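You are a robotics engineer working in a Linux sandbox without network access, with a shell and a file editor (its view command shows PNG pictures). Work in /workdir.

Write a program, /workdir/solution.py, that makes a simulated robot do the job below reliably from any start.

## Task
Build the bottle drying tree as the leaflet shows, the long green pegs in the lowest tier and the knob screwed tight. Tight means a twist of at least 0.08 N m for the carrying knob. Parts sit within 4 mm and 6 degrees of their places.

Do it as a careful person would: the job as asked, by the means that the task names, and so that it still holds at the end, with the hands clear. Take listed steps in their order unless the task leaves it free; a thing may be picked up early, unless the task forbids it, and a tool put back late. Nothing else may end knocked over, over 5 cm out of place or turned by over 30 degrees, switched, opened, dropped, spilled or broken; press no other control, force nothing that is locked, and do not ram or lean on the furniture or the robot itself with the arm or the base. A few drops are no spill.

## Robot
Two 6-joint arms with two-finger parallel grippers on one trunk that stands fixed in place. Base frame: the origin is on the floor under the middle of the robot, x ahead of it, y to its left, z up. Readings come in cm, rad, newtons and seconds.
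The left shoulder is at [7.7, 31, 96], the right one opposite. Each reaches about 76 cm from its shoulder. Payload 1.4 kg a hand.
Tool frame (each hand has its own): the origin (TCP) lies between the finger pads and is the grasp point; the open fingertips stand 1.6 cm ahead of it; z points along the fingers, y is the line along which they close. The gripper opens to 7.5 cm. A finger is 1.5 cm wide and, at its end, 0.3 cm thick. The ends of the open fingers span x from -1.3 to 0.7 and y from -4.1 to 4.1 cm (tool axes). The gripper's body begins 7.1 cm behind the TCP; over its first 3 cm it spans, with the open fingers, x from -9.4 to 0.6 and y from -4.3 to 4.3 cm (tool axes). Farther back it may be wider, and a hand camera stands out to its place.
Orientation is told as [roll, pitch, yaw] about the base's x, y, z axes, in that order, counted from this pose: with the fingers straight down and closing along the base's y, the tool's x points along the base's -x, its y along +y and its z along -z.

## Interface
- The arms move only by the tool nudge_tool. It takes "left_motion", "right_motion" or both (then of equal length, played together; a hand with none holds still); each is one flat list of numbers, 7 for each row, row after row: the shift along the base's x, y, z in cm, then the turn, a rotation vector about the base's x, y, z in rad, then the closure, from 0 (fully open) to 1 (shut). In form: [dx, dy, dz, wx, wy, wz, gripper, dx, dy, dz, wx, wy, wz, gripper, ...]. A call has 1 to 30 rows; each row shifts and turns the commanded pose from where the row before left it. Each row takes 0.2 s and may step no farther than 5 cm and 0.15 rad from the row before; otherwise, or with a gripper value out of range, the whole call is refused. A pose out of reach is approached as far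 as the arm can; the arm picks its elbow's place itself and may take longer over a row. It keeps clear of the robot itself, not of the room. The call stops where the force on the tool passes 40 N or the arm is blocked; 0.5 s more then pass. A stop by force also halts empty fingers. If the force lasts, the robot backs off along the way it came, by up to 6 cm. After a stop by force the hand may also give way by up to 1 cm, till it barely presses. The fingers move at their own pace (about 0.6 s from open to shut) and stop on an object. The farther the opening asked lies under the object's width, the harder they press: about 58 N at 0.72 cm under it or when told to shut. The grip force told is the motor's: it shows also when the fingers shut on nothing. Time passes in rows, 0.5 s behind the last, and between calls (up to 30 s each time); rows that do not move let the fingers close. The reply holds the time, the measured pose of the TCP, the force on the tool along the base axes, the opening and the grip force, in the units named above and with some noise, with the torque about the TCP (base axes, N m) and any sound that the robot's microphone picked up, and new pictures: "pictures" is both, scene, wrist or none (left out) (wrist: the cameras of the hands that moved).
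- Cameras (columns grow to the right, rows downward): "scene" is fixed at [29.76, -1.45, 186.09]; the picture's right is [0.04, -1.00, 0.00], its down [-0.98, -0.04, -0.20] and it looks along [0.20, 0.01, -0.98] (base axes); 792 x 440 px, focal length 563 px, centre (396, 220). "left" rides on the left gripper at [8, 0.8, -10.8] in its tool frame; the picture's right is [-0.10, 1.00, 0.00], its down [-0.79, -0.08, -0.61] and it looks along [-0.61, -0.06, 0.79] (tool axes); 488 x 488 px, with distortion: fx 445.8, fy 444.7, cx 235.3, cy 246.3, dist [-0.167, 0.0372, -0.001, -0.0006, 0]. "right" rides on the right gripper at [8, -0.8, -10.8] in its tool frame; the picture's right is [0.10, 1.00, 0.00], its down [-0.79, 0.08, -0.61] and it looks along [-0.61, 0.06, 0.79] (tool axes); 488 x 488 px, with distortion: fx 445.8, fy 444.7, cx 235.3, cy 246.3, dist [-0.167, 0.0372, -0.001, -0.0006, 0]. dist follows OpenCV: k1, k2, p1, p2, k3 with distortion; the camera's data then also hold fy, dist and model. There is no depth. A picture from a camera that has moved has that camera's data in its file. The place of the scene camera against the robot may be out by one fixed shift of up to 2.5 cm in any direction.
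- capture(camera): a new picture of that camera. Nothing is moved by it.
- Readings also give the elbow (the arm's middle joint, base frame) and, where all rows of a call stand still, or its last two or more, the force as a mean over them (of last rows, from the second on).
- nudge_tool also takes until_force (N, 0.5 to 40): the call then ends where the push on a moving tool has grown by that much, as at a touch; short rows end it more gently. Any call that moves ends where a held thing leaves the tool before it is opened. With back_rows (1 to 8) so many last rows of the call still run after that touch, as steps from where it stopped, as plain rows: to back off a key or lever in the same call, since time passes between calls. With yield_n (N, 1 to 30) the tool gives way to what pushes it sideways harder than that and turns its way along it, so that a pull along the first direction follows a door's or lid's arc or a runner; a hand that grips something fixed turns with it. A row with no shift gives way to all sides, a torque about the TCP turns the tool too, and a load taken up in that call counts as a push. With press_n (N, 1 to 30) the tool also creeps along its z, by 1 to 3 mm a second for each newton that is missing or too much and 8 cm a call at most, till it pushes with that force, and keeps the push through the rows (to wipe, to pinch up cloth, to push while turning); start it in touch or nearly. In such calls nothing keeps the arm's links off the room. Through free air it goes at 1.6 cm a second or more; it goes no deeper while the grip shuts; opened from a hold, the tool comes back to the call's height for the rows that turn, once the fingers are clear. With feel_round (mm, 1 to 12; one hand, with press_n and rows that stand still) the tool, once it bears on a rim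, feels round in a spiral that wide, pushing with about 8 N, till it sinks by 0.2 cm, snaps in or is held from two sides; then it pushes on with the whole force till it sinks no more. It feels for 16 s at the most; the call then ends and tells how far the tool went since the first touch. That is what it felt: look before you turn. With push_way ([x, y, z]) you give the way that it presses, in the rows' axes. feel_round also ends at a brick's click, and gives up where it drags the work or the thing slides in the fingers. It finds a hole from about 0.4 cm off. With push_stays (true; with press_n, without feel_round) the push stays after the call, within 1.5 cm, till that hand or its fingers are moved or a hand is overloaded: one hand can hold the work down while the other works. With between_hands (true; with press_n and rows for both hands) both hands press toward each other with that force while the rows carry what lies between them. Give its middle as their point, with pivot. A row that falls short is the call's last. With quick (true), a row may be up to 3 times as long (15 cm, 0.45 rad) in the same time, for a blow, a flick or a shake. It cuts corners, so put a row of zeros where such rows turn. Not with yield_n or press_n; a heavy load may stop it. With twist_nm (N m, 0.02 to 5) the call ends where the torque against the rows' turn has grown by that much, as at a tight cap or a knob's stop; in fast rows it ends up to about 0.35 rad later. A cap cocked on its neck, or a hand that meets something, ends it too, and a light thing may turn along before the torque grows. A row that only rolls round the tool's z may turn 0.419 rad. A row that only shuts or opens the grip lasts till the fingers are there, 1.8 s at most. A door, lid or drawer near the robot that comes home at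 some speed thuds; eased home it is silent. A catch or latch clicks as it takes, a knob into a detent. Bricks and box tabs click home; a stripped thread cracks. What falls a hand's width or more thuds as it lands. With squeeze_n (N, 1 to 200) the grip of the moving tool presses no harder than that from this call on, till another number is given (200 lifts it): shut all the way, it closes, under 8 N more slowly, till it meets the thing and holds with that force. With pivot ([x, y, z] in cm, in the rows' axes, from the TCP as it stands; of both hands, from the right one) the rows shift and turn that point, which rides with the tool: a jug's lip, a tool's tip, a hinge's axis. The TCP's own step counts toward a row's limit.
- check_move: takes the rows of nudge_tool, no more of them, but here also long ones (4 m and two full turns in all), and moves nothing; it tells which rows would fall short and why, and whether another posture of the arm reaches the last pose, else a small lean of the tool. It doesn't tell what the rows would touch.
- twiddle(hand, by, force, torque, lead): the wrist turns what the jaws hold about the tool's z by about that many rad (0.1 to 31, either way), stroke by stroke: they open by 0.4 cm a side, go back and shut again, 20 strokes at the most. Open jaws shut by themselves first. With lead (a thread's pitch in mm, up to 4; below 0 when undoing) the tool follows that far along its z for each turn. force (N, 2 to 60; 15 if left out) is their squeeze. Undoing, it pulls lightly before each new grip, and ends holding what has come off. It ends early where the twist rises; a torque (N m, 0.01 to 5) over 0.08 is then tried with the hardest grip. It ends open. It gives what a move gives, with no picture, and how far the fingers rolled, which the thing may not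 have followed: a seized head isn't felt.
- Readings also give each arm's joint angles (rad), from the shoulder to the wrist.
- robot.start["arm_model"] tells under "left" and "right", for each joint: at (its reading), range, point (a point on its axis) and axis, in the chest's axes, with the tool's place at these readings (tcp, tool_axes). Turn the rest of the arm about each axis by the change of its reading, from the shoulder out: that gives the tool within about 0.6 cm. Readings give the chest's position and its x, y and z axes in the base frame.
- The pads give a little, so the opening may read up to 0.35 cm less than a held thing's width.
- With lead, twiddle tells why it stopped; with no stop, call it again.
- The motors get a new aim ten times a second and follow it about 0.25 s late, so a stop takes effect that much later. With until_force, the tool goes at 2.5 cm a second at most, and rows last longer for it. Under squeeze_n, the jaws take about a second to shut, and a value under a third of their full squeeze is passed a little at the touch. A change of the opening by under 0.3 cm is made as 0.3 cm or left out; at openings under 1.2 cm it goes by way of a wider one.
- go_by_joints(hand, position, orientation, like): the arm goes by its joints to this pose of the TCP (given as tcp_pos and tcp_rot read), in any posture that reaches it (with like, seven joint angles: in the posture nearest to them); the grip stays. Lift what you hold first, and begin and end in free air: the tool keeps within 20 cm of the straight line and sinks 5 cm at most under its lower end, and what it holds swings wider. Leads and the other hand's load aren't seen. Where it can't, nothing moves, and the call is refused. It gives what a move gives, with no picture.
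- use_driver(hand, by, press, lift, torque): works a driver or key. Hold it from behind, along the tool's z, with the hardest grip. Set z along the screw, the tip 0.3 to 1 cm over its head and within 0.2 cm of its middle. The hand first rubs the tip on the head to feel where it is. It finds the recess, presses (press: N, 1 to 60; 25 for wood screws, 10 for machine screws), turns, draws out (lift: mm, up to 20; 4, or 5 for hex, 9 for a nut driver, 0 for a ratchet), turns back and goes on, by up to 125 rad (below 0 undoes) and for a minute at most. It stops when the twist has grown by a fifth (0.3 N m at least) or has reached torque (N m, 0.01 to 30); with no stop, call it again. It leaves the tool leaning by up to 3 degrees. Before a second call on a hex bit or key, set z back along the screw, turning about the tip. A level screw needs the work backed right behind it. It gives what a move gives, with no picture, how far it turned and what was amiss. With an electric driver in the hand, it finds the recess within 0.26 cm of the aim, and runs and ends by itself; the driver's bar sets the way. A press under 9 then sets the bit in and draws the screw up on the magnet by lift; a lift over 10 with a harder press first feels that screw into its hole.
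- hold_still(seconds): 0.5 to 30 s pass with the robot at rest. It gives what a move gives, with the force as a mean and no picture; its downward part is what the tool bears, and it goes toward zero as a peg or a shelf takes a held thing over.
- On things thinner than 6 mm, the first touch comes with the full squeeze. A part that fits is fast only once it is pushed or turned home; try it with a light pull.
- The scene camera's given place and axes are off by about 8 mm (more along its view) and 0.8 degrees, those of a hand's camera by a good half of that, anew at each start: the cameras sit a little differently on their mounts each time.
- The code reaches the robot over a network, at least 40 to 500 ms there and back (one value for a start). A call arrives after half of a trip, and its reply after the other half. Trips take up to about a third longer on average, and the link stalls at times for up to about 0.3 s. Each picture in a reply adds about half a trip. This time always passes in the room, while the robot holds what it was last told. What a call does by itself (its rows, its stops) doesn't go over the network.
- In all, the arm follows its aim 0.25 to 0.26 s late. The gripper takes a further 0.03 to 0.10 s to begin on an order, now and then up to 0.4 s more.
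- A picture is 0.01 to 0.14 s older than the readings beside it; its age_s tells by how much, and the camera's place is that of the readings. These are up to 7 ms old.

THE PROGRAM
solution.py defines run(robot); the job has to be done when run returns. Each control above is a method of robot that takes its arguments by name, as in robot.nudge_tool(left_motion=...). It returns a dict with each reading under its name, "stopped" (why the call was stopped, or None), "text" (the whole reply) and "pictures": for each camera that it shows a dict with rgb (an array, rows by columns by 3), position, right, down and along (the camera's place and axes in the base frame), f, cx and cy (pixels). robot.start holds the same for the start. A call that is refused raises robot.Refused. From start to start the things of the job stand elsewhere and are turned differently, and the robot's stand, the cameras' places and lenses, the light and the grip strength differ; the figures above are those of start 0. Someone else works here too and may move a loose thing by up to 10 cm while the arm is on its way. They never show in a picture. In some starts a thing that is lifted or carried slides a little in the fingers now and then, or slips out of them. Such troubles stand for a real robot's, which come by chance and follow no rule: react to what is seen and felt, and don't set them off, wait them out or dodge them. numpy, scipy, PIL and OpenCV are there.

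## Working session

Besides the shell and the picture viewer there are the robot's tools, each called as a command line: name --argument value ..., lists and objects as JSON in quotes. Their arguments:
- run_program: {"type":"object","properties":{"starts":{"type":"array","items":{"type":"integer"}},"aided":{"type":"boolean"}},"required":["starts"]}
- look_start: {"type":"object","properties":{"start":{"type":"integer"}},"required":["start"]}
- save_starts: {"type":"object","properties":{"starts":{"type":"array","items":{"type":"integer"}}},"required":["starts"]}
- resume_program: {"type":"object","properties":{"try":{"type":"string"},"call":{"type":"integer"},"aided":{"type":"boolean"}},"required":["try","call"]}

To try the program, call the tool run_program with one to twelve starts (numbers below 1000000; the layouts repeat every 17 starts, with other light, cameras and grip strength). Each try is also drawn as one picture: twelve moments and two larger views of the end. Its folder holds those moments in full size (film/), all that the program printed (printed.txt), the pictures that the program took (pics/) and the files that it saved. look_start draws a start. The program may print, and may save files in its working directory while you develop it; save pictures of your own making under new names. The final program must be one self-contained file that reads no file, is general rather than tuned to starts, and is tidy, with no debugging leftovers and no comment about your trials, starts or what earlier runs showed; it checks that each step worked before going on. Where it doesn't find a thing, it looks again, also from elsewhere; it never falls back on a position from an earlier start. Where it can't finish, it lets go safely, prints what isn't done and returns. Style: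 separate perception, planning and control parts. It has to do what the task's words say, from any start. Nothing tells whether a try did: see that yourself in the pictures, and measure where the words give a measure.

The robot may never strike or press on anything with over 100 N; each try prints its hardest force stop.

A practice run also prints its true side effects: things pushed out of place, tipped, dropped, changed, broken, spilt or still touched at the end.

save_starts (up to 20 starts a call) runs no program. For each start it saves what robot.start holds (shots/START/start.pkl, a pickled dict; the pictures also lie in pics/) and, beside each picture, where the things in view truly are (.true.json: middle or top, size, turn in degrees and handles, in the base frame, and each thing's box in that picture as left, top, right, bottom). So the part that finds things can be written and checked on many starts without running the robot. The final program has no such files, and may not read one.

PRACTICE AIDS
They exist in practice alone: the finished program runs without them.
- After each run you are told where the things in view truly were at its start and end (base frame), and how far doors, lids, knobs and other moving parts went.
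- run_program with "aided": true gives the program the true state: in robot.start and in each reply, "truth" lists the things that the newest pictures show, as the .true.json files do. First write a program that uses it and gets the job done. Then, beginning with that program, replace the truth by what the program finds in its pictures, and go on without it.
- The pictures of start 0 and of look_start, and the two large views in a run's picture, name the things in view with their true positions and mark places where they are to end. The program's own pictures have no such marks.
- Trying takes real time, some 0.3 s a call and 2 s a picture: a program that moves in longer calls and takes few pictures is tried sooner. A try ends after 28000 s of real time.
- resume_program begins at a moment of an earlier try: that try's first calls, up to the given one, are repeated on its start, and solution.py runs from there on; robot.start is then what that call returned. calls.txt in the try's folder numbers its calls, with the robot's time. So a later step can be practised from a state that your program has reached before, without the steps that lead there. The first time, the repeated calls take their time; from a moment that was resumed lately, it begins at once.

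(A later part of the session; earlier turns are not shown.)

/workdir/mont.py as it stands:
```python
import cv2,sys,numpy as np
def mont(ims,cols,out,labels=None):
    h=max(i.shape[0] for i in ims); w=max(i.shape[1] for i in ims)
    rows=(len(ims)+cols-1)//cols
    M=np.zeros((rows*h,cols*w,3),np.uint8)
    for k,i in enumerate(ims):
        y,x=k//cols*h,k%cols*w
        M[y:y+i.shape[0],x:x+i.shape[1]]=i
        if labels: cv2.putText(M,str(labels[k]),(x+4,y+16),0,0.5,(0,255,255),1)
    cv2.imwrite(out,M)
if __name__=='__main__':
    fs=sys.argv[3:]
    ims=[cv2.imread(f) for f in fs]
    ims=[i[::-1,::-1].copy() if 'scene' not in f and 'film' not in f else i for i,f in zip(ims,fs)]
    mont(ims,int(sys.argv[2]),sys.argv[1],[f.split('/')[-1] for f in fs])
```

```bash
cd /workdir && cat src/g_planning.py src/g_planning2.py
```

```text
# =============================================================================
# Planning 1: clearance, routes and viewpoints
# =============================================================================

PARKED = np.array([-0.7, 0.0, 1.5, 1.3, QUARTER, 0.0])
LADEN = np.array([-0.4, 0.3, 1.2, 1.3, QUARTER, 0.0])
ROUTE_MARGIN, ARMS_APART = 2.5, 3.0
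JOINT_REACH = np.array([60.0, 65.0, 45.0, 28.0, 20.0, 15.0])


class Room:
    """The free room of one arm, with the fingers open so far and with what they hold."""

    def __init__(self, world, arm, opening, without=(), loaded=True):
        self.arm, load = arm, world.held_by(arm)
        other = next(each for each in world.arms.values() if each is not arm)
        self.obstacles = world.solids([load, *without]) + world.furniture() + other.solids().grown(ARMS_APART)
        finger = FINGER_BALLS + [0.0, opening / 2, 0.0, 0.0]
        self.balls = dict(LINK_BALLS)
        self.balls[5] = np.vstack([finger, finger * [1, -1, 1, 1], PALM_BALLS,
                                   [*carry(arm.camera.local, -1.4 * EZ), 1.8]])
        if load is not None and loaded:
            self.balls[5] = np.r_[self.balls[5], load.shape.solids.moved(load.local).balls()]
        self.radii = np.concatenate([balls[:, 3] for balls in self.balls.values()])

    def slack(self, postures):
        """How far the postures stay from the ends of the joints' ranges and from a straight elbow or wrist."""
        chain, offset = self.arm.chain, self.arm.errors[Arm.OFFSET]
        low = np.maximum(chain.low + np.maximum(offset, 0) + 0.05, [-1.3, -0.9, 0.52, -9.0, 0.3, -9.0])
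        high = np.minimum(chain.high + np.minimum(offset, 0) - 0.05, [1.6, 9.0, 2.75, 9.0, np.pi - 0.3, 9.0])
        return np.minimum(postures - low, high - postures).min(-1)

    def clearance(self, postures):
        links = self.arm.base() @ np.array(self.arm.chain.links(postures))
        centres = np.concatenate([self.balls[k][:, :3] @ links[k, :, :3, :3].swapaxes(1, 2) + links[k, :, None, :3, 3]
                                  for k in self.balls], 1)
        hand, below_elbow = len(self.balls[5]), slice(len(self.balls[1]), None)
        upper = (centres[:, -hand:] - links[1, :, None, :3, 3]) @ links[1, :, :3, :3]
        upper[..., 2] -= np.clip(upper[..., 2], -8.0, UPPER_ARM)
        own = np.linalg.norm(upper, axis=2) - self.radii[-hand:] - 5.0
        body = ROBOT_BODY.clearance(centres[:, below_elbow], self.radii[below_elbow])
        return np.hstack([self.obstacles.clearance(centres, self.radii), own, body]).min(1)

    def costs(self, tools, least):
        """For runs of tool poses (n x k x 4 x 4): how awkward each run is; infinite where it can't be made."""
        postures = self.arm.solve(tools)
        slack, last = self.slack(postures).min(1), postures[:, -1]
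        gaps = np.where(slack > 0, np.inf, -np.inf)
        for stage in (postures[:, -1:], postures[:, :-1]):
            fine = gaps > least
            if stage[fine].size:
                gaps[fine] = np.minimum(gaps[fine], self.clearance(stage[fine].reshape(-1, 6)).reshape(fine.sum(), -1).min(1))
        ease = 0.5 * (last[:, 4] - QUARTER) ** 2 + 0.15 * last[:, 5] ** 2 + 4.0 * np.maximum(last[:, 0] - 0.85, 0)
        tightness = 1.5 * np.exp(-np.maximum(slack, 0) / 0.12) + 2.0 * np.exp(-np.maximum(gaps - least, 0) / 0.6)
        return np.where(gaps > least, ease + tightness, np.inf)

    def route(self, goal):
        """Postures that lead from where the arm is to the goal, straight in the joints from each to the next; or None.
        The margin grows with the distance from both ends, and is made smaller where no way has it."""
        ends, random = np.array([self.arm.posture(), goal]), np.random.default_rng(1)
        end_gaps = self.clearance(ends)

        def free(care, a, b):
            between = np.linspace(a, b, int(np.abs(b - a) @ JOINT_REACH / 1.5) + 2)
            return (self.clearance(between) > needed(care, between)).all()

        def needed(care, postures):
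            away = np.linalg.norm((postures[:, None] - ends) * JOINT_REACH, axis=2)
            return np.minimum((end_gaps - 0.3 + 0.15 * care * away).min(1), care * ROUTE_MARGIN)

        if free(1.0, *ends):
            return [goal]
        lifted = self.arm.solve(np.array([shift(EZ * up) @ tool @ shift(-EZ * back) for tool in self.arm.tool(ends)
                                          for up in (0.0, 4.0, 9.0, 16.0, 26.0) for back in (0.0, 4.0, 9.0, 16.0) if up + back]))
        for count, width, care in ((120, 1.0, 1.0), (400, 1.7, 1.0), (200, 0.6, 0.4), (200, 1.0, 0.1)):
            drawn = np.linspace(*ends, count) + width * (random.normal(size=(count, 6)) * [0.25, 0.3, 0.3, 0.3, 0.3, 0.4]
                                                         - [0.0, 0.2, 0.0, 0.0, 0.0, 0.0])
            nodes = np.r_[lifted, drawn, [PARKED]]
            nodes = nodes[self.slack(nodes) > 0]
            path = shortest_way(np.r_[ends, nodes[self.clearance(nodes) > needed(care, nodes)]], functools.partial(free, care))
            if path is not None:
                return list(path)
        return None


def shortest_way(nodes, free):
    """The postures after the first on the shortest way to the second; legs are checked only when they are needed."""
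    lengths = np.linalg.norm((nodes[:, None] - nodes) * JOINT_REACH, axis=2)
    lengths, checked = 8.0 + lengths + lengths ** 2 / 200, set()
    for _ in range(len(nodes) * 3):
        before = dijkstra(lengths, indices=1, return_predecessors=True)[1]
        path = [0]
        while path[-1] > 1 or len(path) == 1:
            path.append(before[path[-1]])
        if path[-1] != 1:
            break
        for a, b in zip(path, path[1:]):
            if (a, b) not in checked and not free(nodes[a], nodes[b]):
                lengths[a, b] = lengths[b, a] = np.inf
                break
            checked.add((a, b))
        else:
            return nodes[path[1:]]
    return None


def viewpoints(world, arm, marks, distances, elevations, rolls=(0.0, -0.5, 0.5, -1.0, 1.0)):
    """Postures from which the hand's camera has the marks clear of the fingers, their costs, and the ways to the eye."""
    mount = arm.camera.local
    ray = mount[:3, :3] @ unit([0.0, -0.27, 1.0])
    azimuth, elevation = (grid.ravel() for grid in np.meshgrid(np.arange(24) * np.pi / 12, np.radians(elevations)))
    way, roll, distance = (grid.ravel() for grid in np.meshgrid(np.arange(len(azimuth)), rolls, distances))
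    sights = turns(2, azimuth) @ turns(1, elevation - QUARTER)
    rotations, eyes = sights[way] @ turns(2, roll) @ FINGERS_DOWN @ aligning(ray, EZ), sights[way, :, 2] * distance[:, None]
    tools = poses(rotations, marks.mean(0) + eyes - rotations @ mount[:3, 3])
    costs = Room(world, arm, arm.opening).costs(tools[:, None], ROUTE_MARGIN + 0.5)
    fine = np.isfinite(costs)
    blockers = sum((each.solids() for each in world.arms.values() if each is not arm), world.solids())
    for k in np.unique(way[fine]):
        costs[way == k] += 4 * blockers.hide(marks + 1.2 * sights[k, :, 2], marks.mean(0) + min(distances) * sights[k, :, 2]).mean()
    return arm.solve(tools[fine]), costs[fine], eyes[fine]


def watching_post(world, arm, marks, other_eye):
    """A posture from which the hand's camera sees the marks well, across the other eye's line of sight; or None."""
    postures, costs, eyes = viewpoints(world, arm, marks, (23.0, 28.0, 34.0, 42.0), (10, 20, 30, 40, 50, 65), (0.0, -0.6, 0.6, -1.2, 1.2))
    costs = costs + 0.06 * np.linalg.norm(eyes, axis=1) + 0.1 * np.abs(postures - arm.posture()).sum(1)
    costs += 1.5 * (unit(eyes) @ unit(other_eye - marks.mean(0))) ** 2
    return postures[costs.argmin()] if len(postures) else None


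# =============================================================================
# Planning 2: grasps, and what to do next
# =============================================================================

TURN_COUNT, STAND_OFF, HOVER, LIFT, EASY = 36, 8.0, 3.0, 4.0, 1.3
WORKPLACE, LONGEST_STROKE = np.array([49.0, 0.0]), np.radians(75)


class Grips:
    """The ways to grip a round stretch of a part: tool poses (slant x turn) in the part's frame, and their costs.

    `slants` holds the slants in degrees for each distance of the grip from the TCP toward the fingertips. A part whose ends
    are alike may be taken `flipped`, and with a `dip` the fingertips go down till they touch what it lies on."""

    def __init__(self, handle, width, opening, best_slant, slants, flipped=np.eye(4), dip=0.0):
        self.handle, self.width, self.opening, self.flipped, self.dip = handle, width, opening, flipped, dip
        self.central = not handle[:2, 3].any()
        backs, slants = np.array([(back, np.radians(slant)) for back in slants for slant in slants[back]]).T
        rows = poses(turns(1, -slants) @ FINGERS_DOWN, np.zeros(3)) @ poses(np.eye(3), -backs[:, None] * EZ)
        self.tools = handle @ spins(2 * np.pi, TURN_COUNT) @ rows[:, None]
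        self.costs = (2.0 * (slants - np.radians(best_slant)) ** 2 + 1.5 * backs)[:, None]


Pick = collections.namedtuple("Pick", "arm part grips costs")
Grasp = collections.namedtuple("Grasp", "cost arm part grips tool")
Fitting = collections.namedtuple("Fitting", "symmetry depth grips other_grips")


def tier_fitting():
    column = shift(EZ * 6.4), 2 * COLUMN_RADIUS, 6.0, 30
    sockets = [Grips(mouth @ shift(-EZ * 0.6), 2 * SOCKET_OUTER, 3.6, 0, {0.0: range(-110, 111, 10)}) for mouth in MOUTHS]
    return Fitting(4, PLUG_HEIGHT, Grips(*column, {0.0: range(15, 76, 5), 0.9: range(55, 77, 3)}),
                   [Grips(*column, {0.0: range(-110, 131, 5), 0.9: range(55, 120, 3)}), *sockets])


def knob_fitting():
    head = shift(EZ * 2.5), 2 * KNOB_RADIUS, 6.3, 35
    return Fitting(TURN_COUNT, STUD_HEIGHT, Grips(*head, {0.0: range(15, 66, 5), 0.9: range(48, 63, 2)}),
                   [Grips(*head, {0.0: range(-175, 181, 5), 0.9: range(48, 181, 4)})])


def peg_fitting(length):
    across = [*range(-100, -49, 10), *range(50, 101, 10)]
    slants = {0.0: range(-100, 101, 10), 0.85: across, 1.1: across, 1.35: across}
    return Fitting(TURN_COUNT, SOCKET_DEPTH, Grips(shift(EZ * (length - 2.0)), 2 * PEG_RADIUS, 2.8, 8, {0.0: range(-5, 41, 5)}),
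                   [Grips(shift(EZ * height), 2 * PEG_RADIUS, 2.3, 20, slants, flipped, 0.45)
                    for height in (length - 2.5, length / 2) for flipped in (np.eye(4), pose(rot(EX * np.pi), EZ * length))])


FITTINGS = {"tier": tier_fitting(), "top tier": tier_fitting(), "knob": knob_fitting(),
            **{kind: peg_fitting(length) for kind, length in PEG_LENGTHS.items()}}
TURNING_GRIPS = Grips(shift(EZ * 6.5), 2 * COLUMN_RADIUS, 5.4, 30, {0.0: range(15, 76, 5)})
SCREWING_GRIPS = Grips(shift(EZ * 2.5), 2 * KNOB_RADIUS, 5.9, 50, {0.0: range(30, 76, 5)})


def runs_to(tools, lift):
    """For each tool pose: the way back along its fingers, the way along the lift, and itself."""
    tools = tools.reshape(-1, 4, 4)
    return np.stack([tools @ shift(-EZ * STAND_OFF * share) for share in (1.0, 0.5)]
                    + [shift(lift * share) @ tools for share in (1.0, 0.5) if np.any(lift)] + [tools], 1)


def arc(pivot, tools, angle, shares, drift):
    """Where tool poses get to (n x shares x 4 x 4) as they turn about the upright through the pivot, which drifts."""
    return np.stack([shift(pivot + share * drift) @ spin(EZ * angle * share) @ shift(-pivot) @ tools.reshape(-1, 4, 4)
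                     for share in shares], 1)


def cheapest(options):
    return min((option for option in options if option and np.isfinite(option[0])), key=lambda option: option[0], default=None)


class Planner:
    """Chooses parts, grasps and places. After setbacks it chooses more loosely, so as not to try the same again."""

    def __init__(self, world):
        self.world, self.setbacks, self.random = world, 0, np.random.default_rng(2)

    def wanted(self):
        """What the leaflet asks for next: the kind of part, what it goes on, and its seats there. None at the end."""
        world, tiers = self.world, self.world.tiers()
        for level, tier in enumerate(tiers):
            if world.free_seats(tier):
                return "white" if level else "green", tier, world.free_seats(tier)
        if not tiers:
            return STACK[0], world.dish, [DISH_SEAT]
        return None if any(part.kind == "knob" for part in world.tree()) else (STACK[len(tiers)], tiers[-1], [TIER_SEAT])

    # ----- grasps -----

    def _costs(self, arm, grips, frame, without, lift, least=0.25, slants=slice(None)):
        """For each grasp, the cost of having it on a part at the frame, with the ways in and out."""
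        costs, room = np.full(grips.tools.shape[:2], np.inf), Room(self.world, arm, grips.opening, without, loaded=False)
        costs[slants] = room.costs(runs_to(frame @ grips.tools[slants], lift), least).reshape(-1, TURN_COUNT)
        return costs

    def _grasp(self, arm, part, grips, costs):
        costs = costs + grips.costs + self.setbacks * (0.3 * self.random.random(costs.shape) + 0.7 * self.random.random())
        return Grasp(costs.min(), arm, part, grips, grips.flipped @ grips.tools[np.unravel_index(costs.argmin(), costs.shape)])

    def picks(self, parts, anyhow=False):
        """How the arms can take the parts: by the usual grips, or anyhow."""
        least = 0.25 - 0.1 * self.setbacks * anyhow
        picks = [Pick(arm, part, grips, self._costs(arm, grips, shift(grips.dip * EZ) @ part.pose() @ grips.flipped, [part],
                                                    LIFT * part.way_out(), least))
                 for arm in self.world.arms.values() for part in parts
                 for grips in (FITTINGS[part.kind].other_grips if anyhow else [FITTINGS[part.kind].grips])]
        return [pick for pick in picks if np.isfinite(pick.costs).any()]

    def transfer(self, picks, base, seats):
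        """The grasp that most easily gets a part into one of the seats, or None."""
        groups, grasps = collections.defaultdict(list), []
        for pick in picks:
            groups[pick.arm, pick.grips] += [pick] if pick.grips.central else []
        for (arm, grips), group in groups.items():
            for seat in seats if group else ():
                symmetry, depth = FITTINGS[group[0].part.kind][:2]
                frame, slants = base.pose() @ seat, np.isfinite([pick.costs for pick in group]).any((0, 2))
                costs = self._costs(arm, grips, frame, [], frame[:3, 2] * (depth + HOVER), slants=slants)
                costs = np.min([np.roll(costs, roll, 1) for roll in range(0, TURN_COUNT, TURN_COUNT // symmetry)], 0)
                grasps += [self._grasp(arm, pick.part, grips, pick.costs + costs - 0.05 * len(group)) for pick in group]
        return cheapest(grasps)

    def seating(self, part, grips, base, seats):
        """Of the seats, and the turns in which the held part fits them, the easiest; None if none can be reached."""
        symmetry, depth = FITTINGS[part.kind][:2]
        room, options = Room(self.world, part.parent, grips.opening, loaded=False), []
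        for seat in seats:
            ways = seat @ spins(2 * np.pi, symmetry)
            costs = room.costs(runs_to(base.pose() @ ways @ inv(part.local), (base.pose() @ seat)[:3, 2] * (depth + HOVER)), 0.0)
            options.append((costs.min(), ways[costs.argmin()]))
        return cheapest(options) and cheapest(options)[1]

    # ----- bringing things within easy reach -----

    @staticmethod
    def _stances(part, held, lying):
        """Poses in which to let go of a held part, and their costs: upright or leaning so little that it rights itself,
        or lying, best flat and with its foot toward the robot."""
        if lying:
            rest, count = 116 if "tier" in part.kind else 90, min(FITTINGS[part.kind].symmetry, 12)
            ways = [(yaw, raised) for yaw in np.radians(range(0, 360, 24)) for raised in (0, 25, 50)]
            stances = np.vstack([spin(EZ * yaw) @ tipped(part.kind, rest - raised) @ spins(2 * np.pi, count) for yaw, raised in ways])
            return stances, np.repeat([2 * (1 - np.cos(yaw)) + 0.3 * raised for yaw, raised in ways], count)
        leans, steeper = np.radians([0.0, 8.0, 15.0]), unit(cross(held[2, :3], -EZ))
        stances = spins(2 * np.pi, 24)[:, None] @ np.array([part.shape.resting(rot(steeper * lean)) for lean in leans])
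        return stances.reshape(-1, 4, 4), np.tile(12 * leans, 24)

    def spot(self, arm, part, held, grips, lying):
        """A free place at which the arm can put a part down and take it again: (cost, pose), or None."""
        world, (low, high), table = self.world, self.world.area, self.world.table.pose()
        places = np.array([(x, y, 0.0) for x in np.arange(low[0], high[0] + 1, 2.5) for y in np.arange(low[1] - 6, high[1] + 7, 2.5)])
        size = np.linalg.norm(part.shape.points - part.shape.core.mean(0), axis=1).max()
        gaps = world.solids([part]).clearance(carry(table, places) + 2 * EZ, size, 6.0)
        away = np.linalg.norm((places - arm.chain.root)[:, :2], axis=1)
        costs = (0.1 * (away - (36.0 if lying else 52.0))) ** 2 - 0.2 * gaps + 0.02 * np.linalg.norm((places - part.pose()[:3, 3])[:, :2], axis=1)
        costs += self.setbacks * self.random.random(len(costs))
        fine = (gaps > 2.0) & (np.linalg.norm(places[:, :2] - WORKPLACE, axis=1) > DISH_RADIUS + 8.0)
        room, (stances, extra) = Room(world, arm, grips.opening, [part], loaded=False), self._stances(part, held, lying)
        options, next_grips = [], FITTINGS[part.kind].other_grips[0] if lying else FITTINGS[part.kind].grips
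        for index in sorted(np.flatnonzero(fine), key=costs.__getitem__)[:30]:
            frames = table @ shift(places[index]) @ stances
            awkward = room.costs(runs_to(shift(2 * grips.dip * EZ) @ frames @ inv(held), LIFT * EZ), 0.0) + extra
            if np.isfinite(awkward.min()):
                frame = frames[awkward.argmin()]
                rest = frame if lying else table @ righted(inv(table) @ frame)
                again = (self._costs(arm, next_grips, rest, [part], LIFT * EZ) + next_grips.costs).min()
                options.append((costs[index] + 0.5 * awkward.min() + (min(again, 10.0) if lying else again), frame))
                if len(options) > 5:
                    break
        return cheapest(options)

    def fetching(self, picks):
        """The grasp with which a part is best stood in a handier place or, if it is astray and can't wait, laid there."""
        grasps = [self._grasp(arm, part, grips, np.where(np.arange(len(costs))[:, None] == slant, costs, np.inf))
                  for arm, part, grips, costs in picks for slant in np.flatnonzero(np.isfinite(costs).any(1))]
        wanted = self.wanted()
        pressing = [part for part in self.world.strays() if part.parent is self.world.dish or (wanted and wanted[0] == part.kind)]
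        for lying in (False, True):
            suited = [grasp for grasp in grasps
                      if (grasp.part in pressing if lying else grasp.part.kind not in PEG_LENGTHS and grasp.tool[2, 2] < 0.1)]
            for grasp in sorted(suited, key=lambda grasp: grasp.cost)[:24]:
                if self.spot(grasp.arm, grasp.part, inv(grasp.tool), grasp.grips, lying):
                    return grasp
        return None

    def salvage(self):
        """The grasp with which a stray part is best taken to the tree, a rack or a free place; or None."""
        world, wanted, picks = self.world, self.wanted(), self.picks(self.world.strays(), anyhow=True)
        pegs = [pick for pick in picks if pick.part.kind in PEG_LENGTHS]
        grasps = [self.transfer(pegs, rack, world.free_seats(rack)) for rack in world.of_kind("rack")]
        grasps.append(wanted and self.transfer([pick for pick in picks if pick.part.kind == wanted[0]], *wanted[1:]))
        return cheapest(grasps) or self.fetching(picks)

    # ----- moving the tree -----

    def way_home(self):
        """The free, straight shift that brings the tree nearest to where both arms work well."""
        dish = self.world.dish
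        here = dish.pose()[:3, 3]
        others = self.world.solids([part for part in self.world.parts if part.rests_on(dish)])
        goals = np.array([(*(WORKPLACE + [x, y]), here[2]) for x in np.arange(0.0, 16.0) for y in np.arange(-9.0, 10.0)] + [here])
        rim = DISH_RADIUS * spins(2 * np.pi, 48)[:, :3, 0] + DISH_RIM * EZ
        gaps = others.clearance(np.linspace(here, goals, 9)[:, :, None] + rim, np.zeros(1)).min(2)
        fine = (gaps >= min(gaps[0, 0], 2.5) - 0.1).all(0) & (goals[:, 0] > min(self.world.area[0][0] + 2.0, here[0] - 0.1))
        costs = np.linalg.norm(goals[:, :2] - WORKPLACE, axis=1) + 0.3 * np.linalg.norm(goals - here, axis=1)
        return goals[np.where(fine, costs, np.inf).argmin()] - here

    def turn_for(self, choose, present):
        """The turn of the tree after which `choose` gives the easiest grasp; 0 if none is much better than the present one."""
        dish, options = self.world.dish, [present and (present.cost - 1.0, 0.0), (1e3, 0.0)]
        for angle in np.radians([30, -30, 45, -45, 60, -60, 90, -90, 120, -120, 150, -150, 180]):
            with dish.supposed(dish.local @ spin(EZ * angle)):
                then = choose()
            options.append(then and (then.cost + 0.3 * abs(angle), angle))
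            if abs(angle) > 0.7 and cheapest(options)[0] < 0.3 * abs(angle) + 0.5:
                break
        return cheapest(options)[1]

    def turning(self, angle, drift):
        """The grasp on the uppermost tier that serves best to turn and shift the tree so, or None."""
        world, dish, tier, grips = self.world, self.world.dish, self.world.tiers()[-1], TURNING_GRIPS
        frame, tree, grasps = tier.pose(), [part for part in world.parts if part.rests_on(dish)], []
        for arm in world.arms.values():
            costs = self._costs(arm, grips, frame, [tier], np.zeros(3))
            with dish.supposed(shift(drift) @ dish.local @ spin(EZ * angle)):
                costs += self._costs(arm, grips, tier.pose(), [tier], np.zeros(3))
            fine = np.isfinite(costs)
            if fine.any():
                runs = arc(frame[:3, 3], frame @ grips.tools[fine], angle, np.linspace(0, 1, 13)[1:-1], drift)
                costs[fine] += Room(world, arm, grips.width, tree).costs(runs, 0.8)
            grasps.append(self._grasp(arm, tier, grips, costs))
        return cheapest(grasps)

    # ----- screwing -----

    def free_turn(self, arm, pivot, tool, without):
        """How far the tool can turn clockwise about the upright through the pivot."""
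        angles = np.arange(1, 22) * np.radians(5)
        room = Room(self.world, arm, SCREWING_GRIPS.opening, without, loaded=False)
        fine = room.costs(runs_to(arc(pivot, tool, -1.0, angles, np.zeros(3)), np.zeros(3)), 0.25) < 1.5 * EASY
        return np.r_[0.0, angles][np.cumprod(fine).sum()]

    def stroke(self, knob):
        """The grasp that has the knob in view and turns it well, however the pegs stand, and how far; or None."""
        world, grips, frame, options = self.world, SCREWING_GRIPS, knob.pose(), []
        marks, blockers = carry(frame, knob.shape.points[::7] + 0.2 * EZ), world.solids([knob])
        for arm in world.arms.values():
            costs = np.zeros(grips.tools.shape[:2])
            for angle in np.arange(4) * QUARTER / 4:
                with world.dish.supposed(world.dish.local @ spin(EZ * angle)):
                    costs = np.maximum(costs, self._costs(arm, grips, frame, [knob], np.zeros(3)))
            ring = np.array([np.roll(costs, steps, 1) for steps in range(int(LONGEST_STROKE * TURN_COUNT / (2 * np.pi)) + 2)])
            ring = np.where(np.cumprod(ring < 1.5 * EASY, 0), ring, 4.0)
            costs = np.where(ring[3] < 4.0, ring.mean(0), np.inf)
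            fine = np.isfinite(costs)
            costs[fine] += [3.0 * blockers.hide(marks, eye).mean() for eye in (frame @ grips.tools[fine] @ arm.camera.local)[:, :3, 3]]
            options.append(self._grasp(arm, knob, grips, costs))
        grasp = cheapest(options)
        return grasp and (grasp, min(self.free_turn(grasp.arm, frame[:3, 3], frame @ grasp.tool, [knob]) - 0.05, LONGEST_STROKE))
```

```bash
cd /workdir && ls runs | tail -12 && cat ov.py && grep -n -B14 -A8 "TROUBLE 580" runs/029_start217*/log.txt | cut -c1-220
```

```text
028_start211
028_start212
029_start213
029_start214
029_start215
029_start216
029_start217
029_start218
029_start219
029_start220
029_start221
029_start222
import sys,pickle,cv2,numpy as np
from mont import mont
def one(run,c,k=1,only=None,marks=True):
    im=cv2.imread(f'{run}/ov/{c:03d}.jpg'); M=pickle.load(open(f'{run}/ov/{c:03d}.pkl','rb')); hand=im.shape[0]==im.shape[1]
    im=(255*(im/255.)**0.75).astype(np.uint8); im=cv2.resize(im,None,fx=k,fy=k,interpolation=cv2.INTER_CUBIC); U=[]
    for n,ok,uv in M:
        if only and any(o in n for o in only): U.append(uv)
        for p in uv if marks else (): cv2.circle(im,tuple((((p+0.5)*k-0.5)*16).astype(int)),10 if k<2 else 14,(0,255,0) if ok else (255,128,0),-1,cv2.LINE_AA,4)
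    if U:
        U=np.vstack(U); a=np.maximum((U.min(0)-15)*k,0).astype(int); b=((U.max(0)+15)*k).astype(int); im=im[a[1]:b[1],a[0]:b[0]]
    return im[::-1,::-1].copy() if hand else im
if __name__=='__main__':
    import glob
    run=glob.glob('runs/'+sys.argv[1]+'*')[0]; k=float(sys.argv[2]); only=[a for a in sys.argv[3:] if not a.isdigit() and a!='-']; cs=[int(a) for a in sys.argv[3:] if a.isdigit()]
    ims=[one(run,c,k,only,'-' not in sys.argv) for c in cs]; mont(ims,max(1,min(len(ims),1650//max(i.shape[1] for i in ims))),'v/a.png',cs)
744-   c571 dish0        BAD sh0.12 q0.94 t0.80 s0.6 mm[-1.4  0.  -0.2] deg[ 0.  -0.1 -0. ]
745-   c571 tier17       BAD sh0.12 q0.77 t1.00 s0.1 mm[-0.3 -0.   0. ] deg[ 0.3  0.3 -0.2]
746-   c571 top_tier15   ok  sh0.65 q0.81 t1.00 s0.7 mm[0.2 0.6 0.1] deg[-0.2 -0.   0.1]
747-   c571 white13      ok  sh0.73 q0.76 t0.67 s1.1 mm[ 0.1  0.2 -0.1] deg[0.2 0.4 0.9]
748-SEATED white13 True top tier [-0.06  0.08 -0.3   0.13  1.52 -0.  ]
749-== CHECKPOINT 573 step t=1304.4 cpu=60
750-   c574 dish0        ok  sh0.58 q0.76 t0.99 s0.1 mm[ 0.2 -0.1  0.1] deg[-0. -0.  0.]
751-   c574 rack1        ok  sh1.00 q0.92 t1.00 s0.1 mm[ 0.   0.  -0.1] deg[0. 0. 0.]
752-   c574 rack8        ok  sh1.00 q0.86 t1.00 s1.7 mm[ 1.   1.6 -0.4] deg[0.  0.1 0.3]
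753-   c574 knob18       ok  sh1.00 q0.81 t1.00 s0.1 mm[-0.1  0.   0. ] deg[ 0. -0.  0.]
754-BRING knob (np.float64(0.81), 'knob18', 'right', 50)
755-   c577 knob18       ok  sh1.00 q0.86 t1.00 s0.7 mm[-0.4 -0.3  0.3] deg[ 0.1 -0.  -0.1]
756-REACH knob18 [ 1.78  0.65 -0.37]
757-LOSE 580 knob18 [ 68.09 -33.59  73.91]
758:TROUBLE 580 the fingers shut to 0.0 cm on the knob
759-== CHECKPOINT 580 trouble t=1317.6 cpu=60
760-   c584 dish0        ok  sh0.58 q0.77 t0.99 s0.1 mm[ 0.1 -0.1  0.1] deg[-0. -0. -0.]
761-   c584 rack1        ok  sh1.00 q0.94 t1.00 s0.1 mm[ 0.   0.  -0.1] deg[0. 0. 0.]
762-   c584 rack8        ok  sh1.00 q0.86 t1.00 s0.5 mm[ 0.3  0.4 -0.2] deg[0.  0.  0.1]
763-ADOPT 584 knob18 1.57 [ 60.4  -24.    75.47] [ 0. -0.  1.] False
764-   c584 knob18       ok  sh1.00 q0.77 t1.00 s0.4 mm[-4.7  2.7 -0.2] deg[ 0.  0. -0.]
765-   c586 dish0        BAD sh0.09 q0.85 t1.00 s0.2 mm[ 0.  -0.9 -0.4] deg[ 0.1  0.  -0. ]
766-   c586 knob18       BAD sh1.00 q0.30 t1.00 s9.5 mm[-5.2 -1.2  0.1] deg[ 0.2 -0.3 -0.1]
```

```bash
cd /workdir && for s in 218 219 222 220; do echo == $s; grep -B6 -A6 "not seen where it was" runs/029_start$s*/log.txt | cut -c1-170; done | head -150
```

```text
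== 218
   c355 rack8        ok  sh1.00 q0.94 t1.00 s0.2 mm[-0.1 -0.   0.2] deg[ 0.  -0.   0.1]
   c355 top_tier15   ok  sh1.00 q0.78 t1.00 s0.6 mm[-0.   0.2  0.3] deg[-0.  0. -0.]
   c355 knob18       ok  sh1.00 q0.84 t1.00 s0.1 mm[ 0.1 -0.  -0.1] deg[ 0.  0. -0.]
BRING white (np.float64(0.37), 'white12', 'left', 15)
   c358 rack8        ok  sh0.78 q0.97 t1.00 s2.0 mm[-0.3 -0.7 -1.2] deg[ 0.1  0.2 -0.1]
   c358 white12      BAD sh0.73 q0.85 t0.29 s0.6 mm[ 0.2 -0.1  0.2] deg[-0.2  0.2  0.2]
TROUBLE 358 the white is not seen where it was
== CHECKPOINT 358 trouble t=926.2 cpu=42
   c360 dish0        ok  sh0.59 q0.79 t0.95 s0.1 mm[ 0.1 -0.1 -0. ] deg[0. 0. 0.]
   c360 rack1        ok  sh1.00 q0.96 t1.00 s0.2 mm[-0.1  0.  -0.3] deg[0.1 0.  0. ]
   c360 rack8        ok  sh1.00 q0.93 t1.00 s0.4 mm[-0.2 -0.   0.1] deg[ 0.  -0.   0.1]
   c360 top_tier15   ok  sh1.00 q0.78 t1.00 s0.6 mm[-0.   0.1  0.2] deg[-0.  0. -0.]
   c360 knob18       ok  sh1.00 q0.84 t1.00 s0.2 mm[ 0.1 -0.  -0.1] deg[ 0. -0. -0.]
== 219
   c463 rack1        ok  sh1.00 q0.96 t1.00 s0.3 mm[-0.3  0.1 -0.1] deg[-0.  -0.  -0.2]
   c463 rack8        ok  sh1.00 q0.90 t0.98 s0.1 mm[ 0.  0. -0.] deg[ 0.  0. -0.]
   c463 knob18       ok  sh1.00 q0.82 t1.00 s0.0 mm[-0.  0. -0.] deg[-0.  0. -0.]
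BRING white (np.float64(0.35), 'white5', 'right', 20)
   c466 rack1        ok  sh0.53 q1.00 t1.00 s1.3 mm[ 0.1  1.1 -0.1] deg[-0.1  0.1 -0. ]
   c466 white5       BAD sh0.73 q0.84 t0.28 s0.3 mm[-0.  -0.1  0.2] deg[-0.2  0.   0. ]
TROUBLE 466 the white is not seen where it was
== CHECKPOINT 466 trouble t=1088.7 cpu=50
   c468 dish0        ok  sh0.60 q0.81 t0.92 s0.1 mm[-0.  -0.2  0.1] deg[ 0.  0. -0.]
   c468 rack1        ok  sh1.00 q0.96 t1.00 s0.1 mm[-0.1  0.  -0.1] deg[-0. -0. -0.]
   c468 rack8        ok  sh1.00 q0.91 t0.99 s0.1 mm[-0.  0. -0.] deg[ 0.  0. -0.]
   c468 knob18       ok  sh1.00 q0.82 t1.00 s0.0 mm[ 0.  0. -0.] deg[-0.  0. -0.]
   c470 dish0        ok  sh0.45 q0.70 t1.00 s0.2 mm[-0.4 -0.6 -0. ] deg[ 0.  -0.  -0.1]
--
   c511 rack1        ok  sh1.00 q0.98 t1.00 s0.2 mm[-0.1  0.2 -0.2] deg[-0.   0.   0.1]
   c511 rack8        ok  sh1.00 q0.90 t0.98 s0.1 mm[-0. -0. -0.] deg[ 0.  0. -0.]
   c511 knob18       ok  sh1.00 q0.82 t1.00 s0.0 mm[ 0.   0.  -0.1] deg[-0.  0. -0.]
BRING white (np.float64(0.27), 'white5', 'right', 20)
   c514 rack1        ok  sh0.76 q0.89 t1.00 s0.9 mm[0.2 0.3 0.1] deg[-0.1  0.1  0. ]
   c514 white5       BAD sh0.73 q0.87 t0.30 s0.3 mm[0.2 0.1 0.1] deg[-0.1 -0.   0. ]
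TROUBLE 514 the white is not seen where it was
== CHECKPOINT 514 trouble t=1207.4 cpu=56
   c516 dish0        ok  sh0.58 q0.84 t0.96 s0.1 mm[ 0.1 -0.2  0.1] deg[ 0. -0. -0.]
   c516 rack1        ok  sh1.00 q0.98 t1.00 s0.1 mm[-0.1  0.  -0.1] deg[-0.   0.   0.1]
   c516 rack8        ok  sh1.00 q0.91 t0.99 s0.1 mm[-0. -0. -0.] deg[ 0.  0. -0.]
   c516 knob18       ok  sh1.00 q0.82 t1.00 s0.0 mm[ 0.   0.  -0.1] deg[-0. -0. -0.]
   c518 dish0        ok  sh0.49 q0.72 t1.00 s0.3 mm[ 0.1 -0.9 -0. ] deg[ 0.1  0.  -0.1]
== 222
   c505 rack1        ok  sh1.00 q0.96 t1.00 s0.3 mm[-0.  -0.2  0.1] deg[0.  0.1 0.2]
   c505 rack8        ok  sh0.37 q0.99 t1.00 s0.1 mm[-0.1 -0.1 -0.1] deg[-0.  0.  0.]
   c505 knob18       ok  sh1.00 q0.80 t1.00 s0.0 mm[ 0. -0.  0.] deg[-0.  0. -0.]
BRING white (np.float64(0.48), 'white10', 'right', 25)
   c508 rack8        ok  sh0.75 q0.98 t1.00 s4.7 mm[-0.4  0.3 -0.9] deg[-0.1  0.1 -0.2]
   c508 white10      BAD sh0.74 q0.91 t0.29 s0.2 mm[-0.  -0.   0.2] deg[-0.2 -0.  -0.1]
TROUBLE 508 the white is not seen where it was
== CHECKPOINT 508 trouble t=1222.0 cpu=52
   c510 dish0        ok  sh0.64 q0.76 t1.00 s0.5 mm[-0.3 -0.3  0. ] deg[ 0. -0.  0.]
   c510 rack1        ok  sh1.00 q0.96 t1.00 s0.1 mm[-0.  -0.1  0. ] deg[0.  0.1 0. ]
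   c510 rack8        ok  sh0.36 q0.99 t1.00 s0.1 mm[ 0.1 -0.1 -0.1] deg[-0.  0.  0.]
   c510 knob18       ok  sh1.00 q0.80 t1.00 s0.0 mm[ 0. -0.  0.] deg[-0.  0. -0.]
   c512 dish0        ok  sh0.29 q0.66 t1.00 s0.1 mm[ 0.1 -0.5 -0.1] deg[ 0.   0.  -0.1]
--
   c512 white10      ok  sh0.73 q0.96 t0.41 s0.2 mm[-0.1 -0.1  0.1] deg[-0.1 -0.1 -0.1]
   view rack8 1.76
INSPECTED 512 rack8 needed 0 misses 0 [ 42.26 -23.15  77.04] [-0.  0.  1.]
BRING white (np.float64(0.62), 'white10', 'right', 25)
   c516 rack8        ok  sh0.81 q0.99 t1.00 s2.9 mm[ 0.2  0.5 -0.6] deg[-0.1 -0.  -0.1]
   c516 white10      BAD sh0.73 q0.90 t0.28 s0.4 mm[0.2 0.  0.2] deg[-0.   0.1  0.1]
TROUBLE 516 the white is not seen where it was
== CHECKPOINT 516 trouble t=1245.6 cpu=54
   c518 dish0        ok  sh0.64 q0.78 t1.00 s0.2 mm[-0.1 -0.1 -0.1] deg[0. 0. 0.]
   c518 rack1        ok  sh0.99 q0.96 t1.00 s0.1 mm[-0.  -0.1  0. ] deg[0. 0. 0.]
   c518 rack8        ok  sh0.37 q0.99 t1.00 s0.2 mm[ 0.  -0.1 -0.1] deg[-0.  0.  0.]
   c518 knob18       ok  sh1.00 q0.80 t1.00 s0.0 mm[ 0. -0.  0.] deg[-0.  0. -0.]
   c520 dish0        ok  sh0.30 q0.68 t1.00 s0.1 mm[-0.3 -0.6  0. ] deg[ 0.  -0.  -0.1]
== 220
   c79 rack8        ok  sh0.40 q0.95 t1.00 s2.8 mm[0.7 1.4 1.5] deg[-0.3  0.2  0.1]
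   c79 bare_tier17  ok  sh1.00 q0.87 t0.93 s2.0 mm[ 0.6 -0.3  1.5] deg[-0.1  0.   0.1]
   view bare_tier17 1.59
INSPECTED 79 bare_tier17 needed 0 misses 0 [58.57 43.87 76.61] [-0. -0.  1.]
BRING tier (np.float64(0.07), 'tier17', 'left', 30)
   c83 tier17       BAD sh0.91 q0.03 t0.00 s0.1 mm[-0.1  0.4  0.2] deg[-0. -0.  0.]
TROUBLE 83 the tier is not seen where it was
== CHECKPOINT 83 trouble t=271.8 cpu=22
   c85 dish0        ok  sh0.38 q0.85 t0.91 s0.3 mm[-0.3 -0.1  0.6] deg[ 0.  -0.3 -0.4]
   c85 rack1        ok  sh0.91 q0.90 t0.99 s0.4 mm[ 0.1 -0.4 -0.6] deg[0.1 0.  0. ]
   c85 rack8        ok  sh0.71 q0.83 t0.96 s0.4 mm[-0.5  0.1 -0.2] deg[0.1 0.  0.1]
   c85 top_tier15   ok  sh0.96 q0.79 t0.97 s0.1 mm[-0.2  0.1  0.7] deg[-0. -0. -0.]
   c85 tier16       ok  sh0.66 q0.80 t0.91 s0.7 mm[0.1 0.4 3.1] deg[ 0.1  0.1 -0.1]
```

```bash
cd /workdir && sed -n 754,850p runs/029_start217*/log.txt | grep -v "dish0\|rack" | cut -c1-170; python3 ov.py 029_start217 1 574 577 584 586 
```

```text
BRING knob (np.float64(0.81), 'knob18', 'right', 50)
   c577 knob18       ok  sh1.00 q0.86 t1.00 s0.7 mm[-0.4 -0.3  0.3] deg[ 0.1 -0.  -0.1]
REACH knob18 [ 1.78  0.65 -0.37]
LOSE 580 knob18 [ 68.09 -33.59  73.91]
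TROUBLE 580 the fingers shut to 0.0 cm on the knob
== CHECKPOINT 580 trouble t=1317.6 cpu=60
ADOPT 584 knob18 1.57 [ 60.4  -24.    75.47] [ 0. -0.  1.] False
   c584 knob18       ok  sh1.00 q0.77 t1.00 s0.4 mm[-4.7  2.7 -0.2] deg[ 0.  0. -0.]
   c586 knob18       BAD sh1.00 q0.30 t1.00 s9.5 mm[-5.2 -1.2  0.1] deg[ 0.2 -0.3 -0.1]
   view knob18 None
   c588 knob18       BAD sh1.00 q0.39 t1.00 s2.1 mm[0.4 0.9 1.9] deg[-0.1 -0.1  0. ]
   view knob18 None
   c590 knob18       BAD sh1.00 q0.43 t1.00 s2.2 mm[-0.9 -2.1  0.1] deg[ 0.  -0.1 -0.2]
   view knob18 None
INSPECTED 590 knob18 needed 2 misses 3 [ 59.93 -23.75  75.47] [0. 0. 1.]
LOSE 590 knob18 [ 59.93 -23.75  73.91]
ADOPT 592 knob18 1.43 [ 60.4  -24.    75.75] [-0.  0. -1.] False
   c592 knob18       ok  sh1.00 q0.83 t1.00 s0.1 mm[-1.9  0.3  2.8] deg[ 0.4  1.4 -0.9]
   c594 knob18       ok  sh1.00 q0.78 t1.00 s0.3 mm[ 0.1 -0.6 -1.2] deg[-0.  -0.4  0.3]
   view knob18 1.54
   c596 knob18       ok  sh1.00 q0.82 t1.00 s0.5 mm[-0.7  0.5  0.3] deg[ 0.2  0.4 -0.1]
   view knob18 1.58
INSPECTED 596 knob18 needed 0 misses 0 [ 60.57 -24.17  75.73] [-0. -0. -1.]
STRAY 597 [('knob18', 'table')] None
BRING knob None
FETCH None
TROUBLE 597 no knob can be found and brought to the tree
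== CHECKPOINT 597 trouble t=1370.1 cpu=72
   c598 knob18       ok  sh1.00 q0.76 t1.00 s1.1 mm[-0.4  0.7 -0.3] deg[-0.1 -0.2 -0.2]
   c600 knob18       ok  sh1.00 q0.78 t1.00 s0.3 mm[-0.3 -0.3  0.4] deg[-0.2  0.  -0.2]
   view knob18 1.55
INSPECTED 600 knob18 needed 0 misses 0 [ 60.54 -24.19  75.72] [-0. -0. -1.]
STRAY 601 [('knob18', 'table')] None
BRING knob None
FETCH None
LOSE 601 knob18 [ 60.54 -24.19  77.28]
TROUBLE 601 no knob can be found and brought to the tree
== CHECKPOINT 601 trouble t=1382.4 cpu=73
   c607 tier16       ok  sh0.50 q0.74 t1.00 s1.8 mm[ 0.   0.6 -0.1] deg[ 0.3  4.3 -2.5]
   c607 green4       ok  sh0.26 q1.00 t0.80 s0.0 mm[-0.  0.  0.] deg[-0.  0. -0.]
   c607 green6       ok  sh0.79 q0.98 t1.00 s2.5 mm[-0.6 -0.2  0.7] deg[-0.1  0.5  0.1]
   c607 green12      ok  sh0.79 q0.96 t1.00 s0.7 mm[ 0.2 -0.1  0.3] deg[-0.  -0.2  0. ]
   c607 green14      ok  sh0.35 q0.98 t0.91 s0.8 mm[-0.2 -0.  -0.1] deg[-0.  -0.1  0.2]
   c607 tier17       ok  sh0.44 q0.74 t1.00 s5.6 mm[ 0.2 -0.1  0.2] deg[-0.1 -1.   0.6]
   c607 top_tier15   ok  sh0.63 q0.86 t1.00 s3.9 mm[ 0.3  0.8 -0.2] deg[-0.3 -3.1  1.8]
   c610 tier16       ok  sh0.50 q0.79 t1.00 s1.8 mm[-0.6  0.4 -0.2] deg[-0.3  0.2 -0.3]
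   c610 green4       ok  sh0.44 q0.93 t1.00 s0.3 mm[ 0.  -0.  -0.1] deg[ 0.1 -0.2  0.3]
   c610 green6       ok  sh0.36 q0.97 t0.86 s0.2 mm[ 0.2 -0.1  0.1] deg[0.  0.  0.1]
   c610 green12      ok  sh0.80 q0.93 t1.00 s0.6 mm[-0.  -0.4  0.2] deg[-0.2 -0.  -0.1]
   c610 green14      ok  sh0.79 q0.98 t1.00 s1.2 mm[0.1 0.2 0.3] deg[ 0.2 -0.2  0.1]
   c610 tier17       ok  sh0.45 q0.74 t0.99 s2.1 mm[0.  0.2 0.2] deg[ 0.3 -0.3  0.3]
   c610 top_tier15   ok  sh0.54 q0.87 t0.93 s0.7 mm[-0.2  0.2 -0.1] deg[ 0.2 -0.1  0.1]
   c612 tier16       ok  sh0.21 q0.79 t1.00 s0.6 mm[ 0.   0.3 -0.2] deg[-0.1  0.1 -0.3]
   c612 green4       ok  sh0.26 q0.97 t1.00 s0.0 mm[ 0.   0.1 -0. ] deg[-0.  -0.   0.1]
   c612 green14      ok  sh0.61 q0.96 t0.45 s0.3 mm[-0.2  0.  -0.1] deg[-0.  -0.1  0. ]
   c618 tier16       ok  sh0.25 q0.78 t1.00 s2.7 mm[-0.3  0.6 -0.3] deg[-0.3  0.2 -0.5]
   c618 green12      ok  sh0.52 q0.89 t1.00 s0.4 mm[0.  0.1 0.1] deg[ 0.1 -0.1  0.3]
   c618 green14      ok  sh0.24 q0.95 t1.00 s1.1 mm[0.4 0.  0.1] deg[ 0.3 -0.3  0.6]
ADOPT 618 knob18 1.3 [ 60.4  -24.    75.75] [-0.  0. -1.] False
   c618 knob18       ok  sh0.70 q0.89 t1.00 s0.4 mm[-3.3 -4.3  4.3] deg[-0.5 -0.3  0.4]
   c620 knob18       ok  sh1.00 q0.77 t1.00 s1.3 mm[ 0.8 -0.1 -2.8] deg[ 2.1 -3.4  2.4]
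   view knob18 1.52
   c622 knob18       ok  sh1.00 q0.89 t1.00 s0.5 mm[ 0.1  0.8 -0.2] deg[-0.2 -0.5  0. ]
   view knob18 1.68
INSPECTED 622 knob18 needed 0 misses 0 [ 60.63 -24.2   75.65] [-0.  0. -1.]
STRAY 623 [('knob18', 'table')] None
BRING knob None
FETCH None
```

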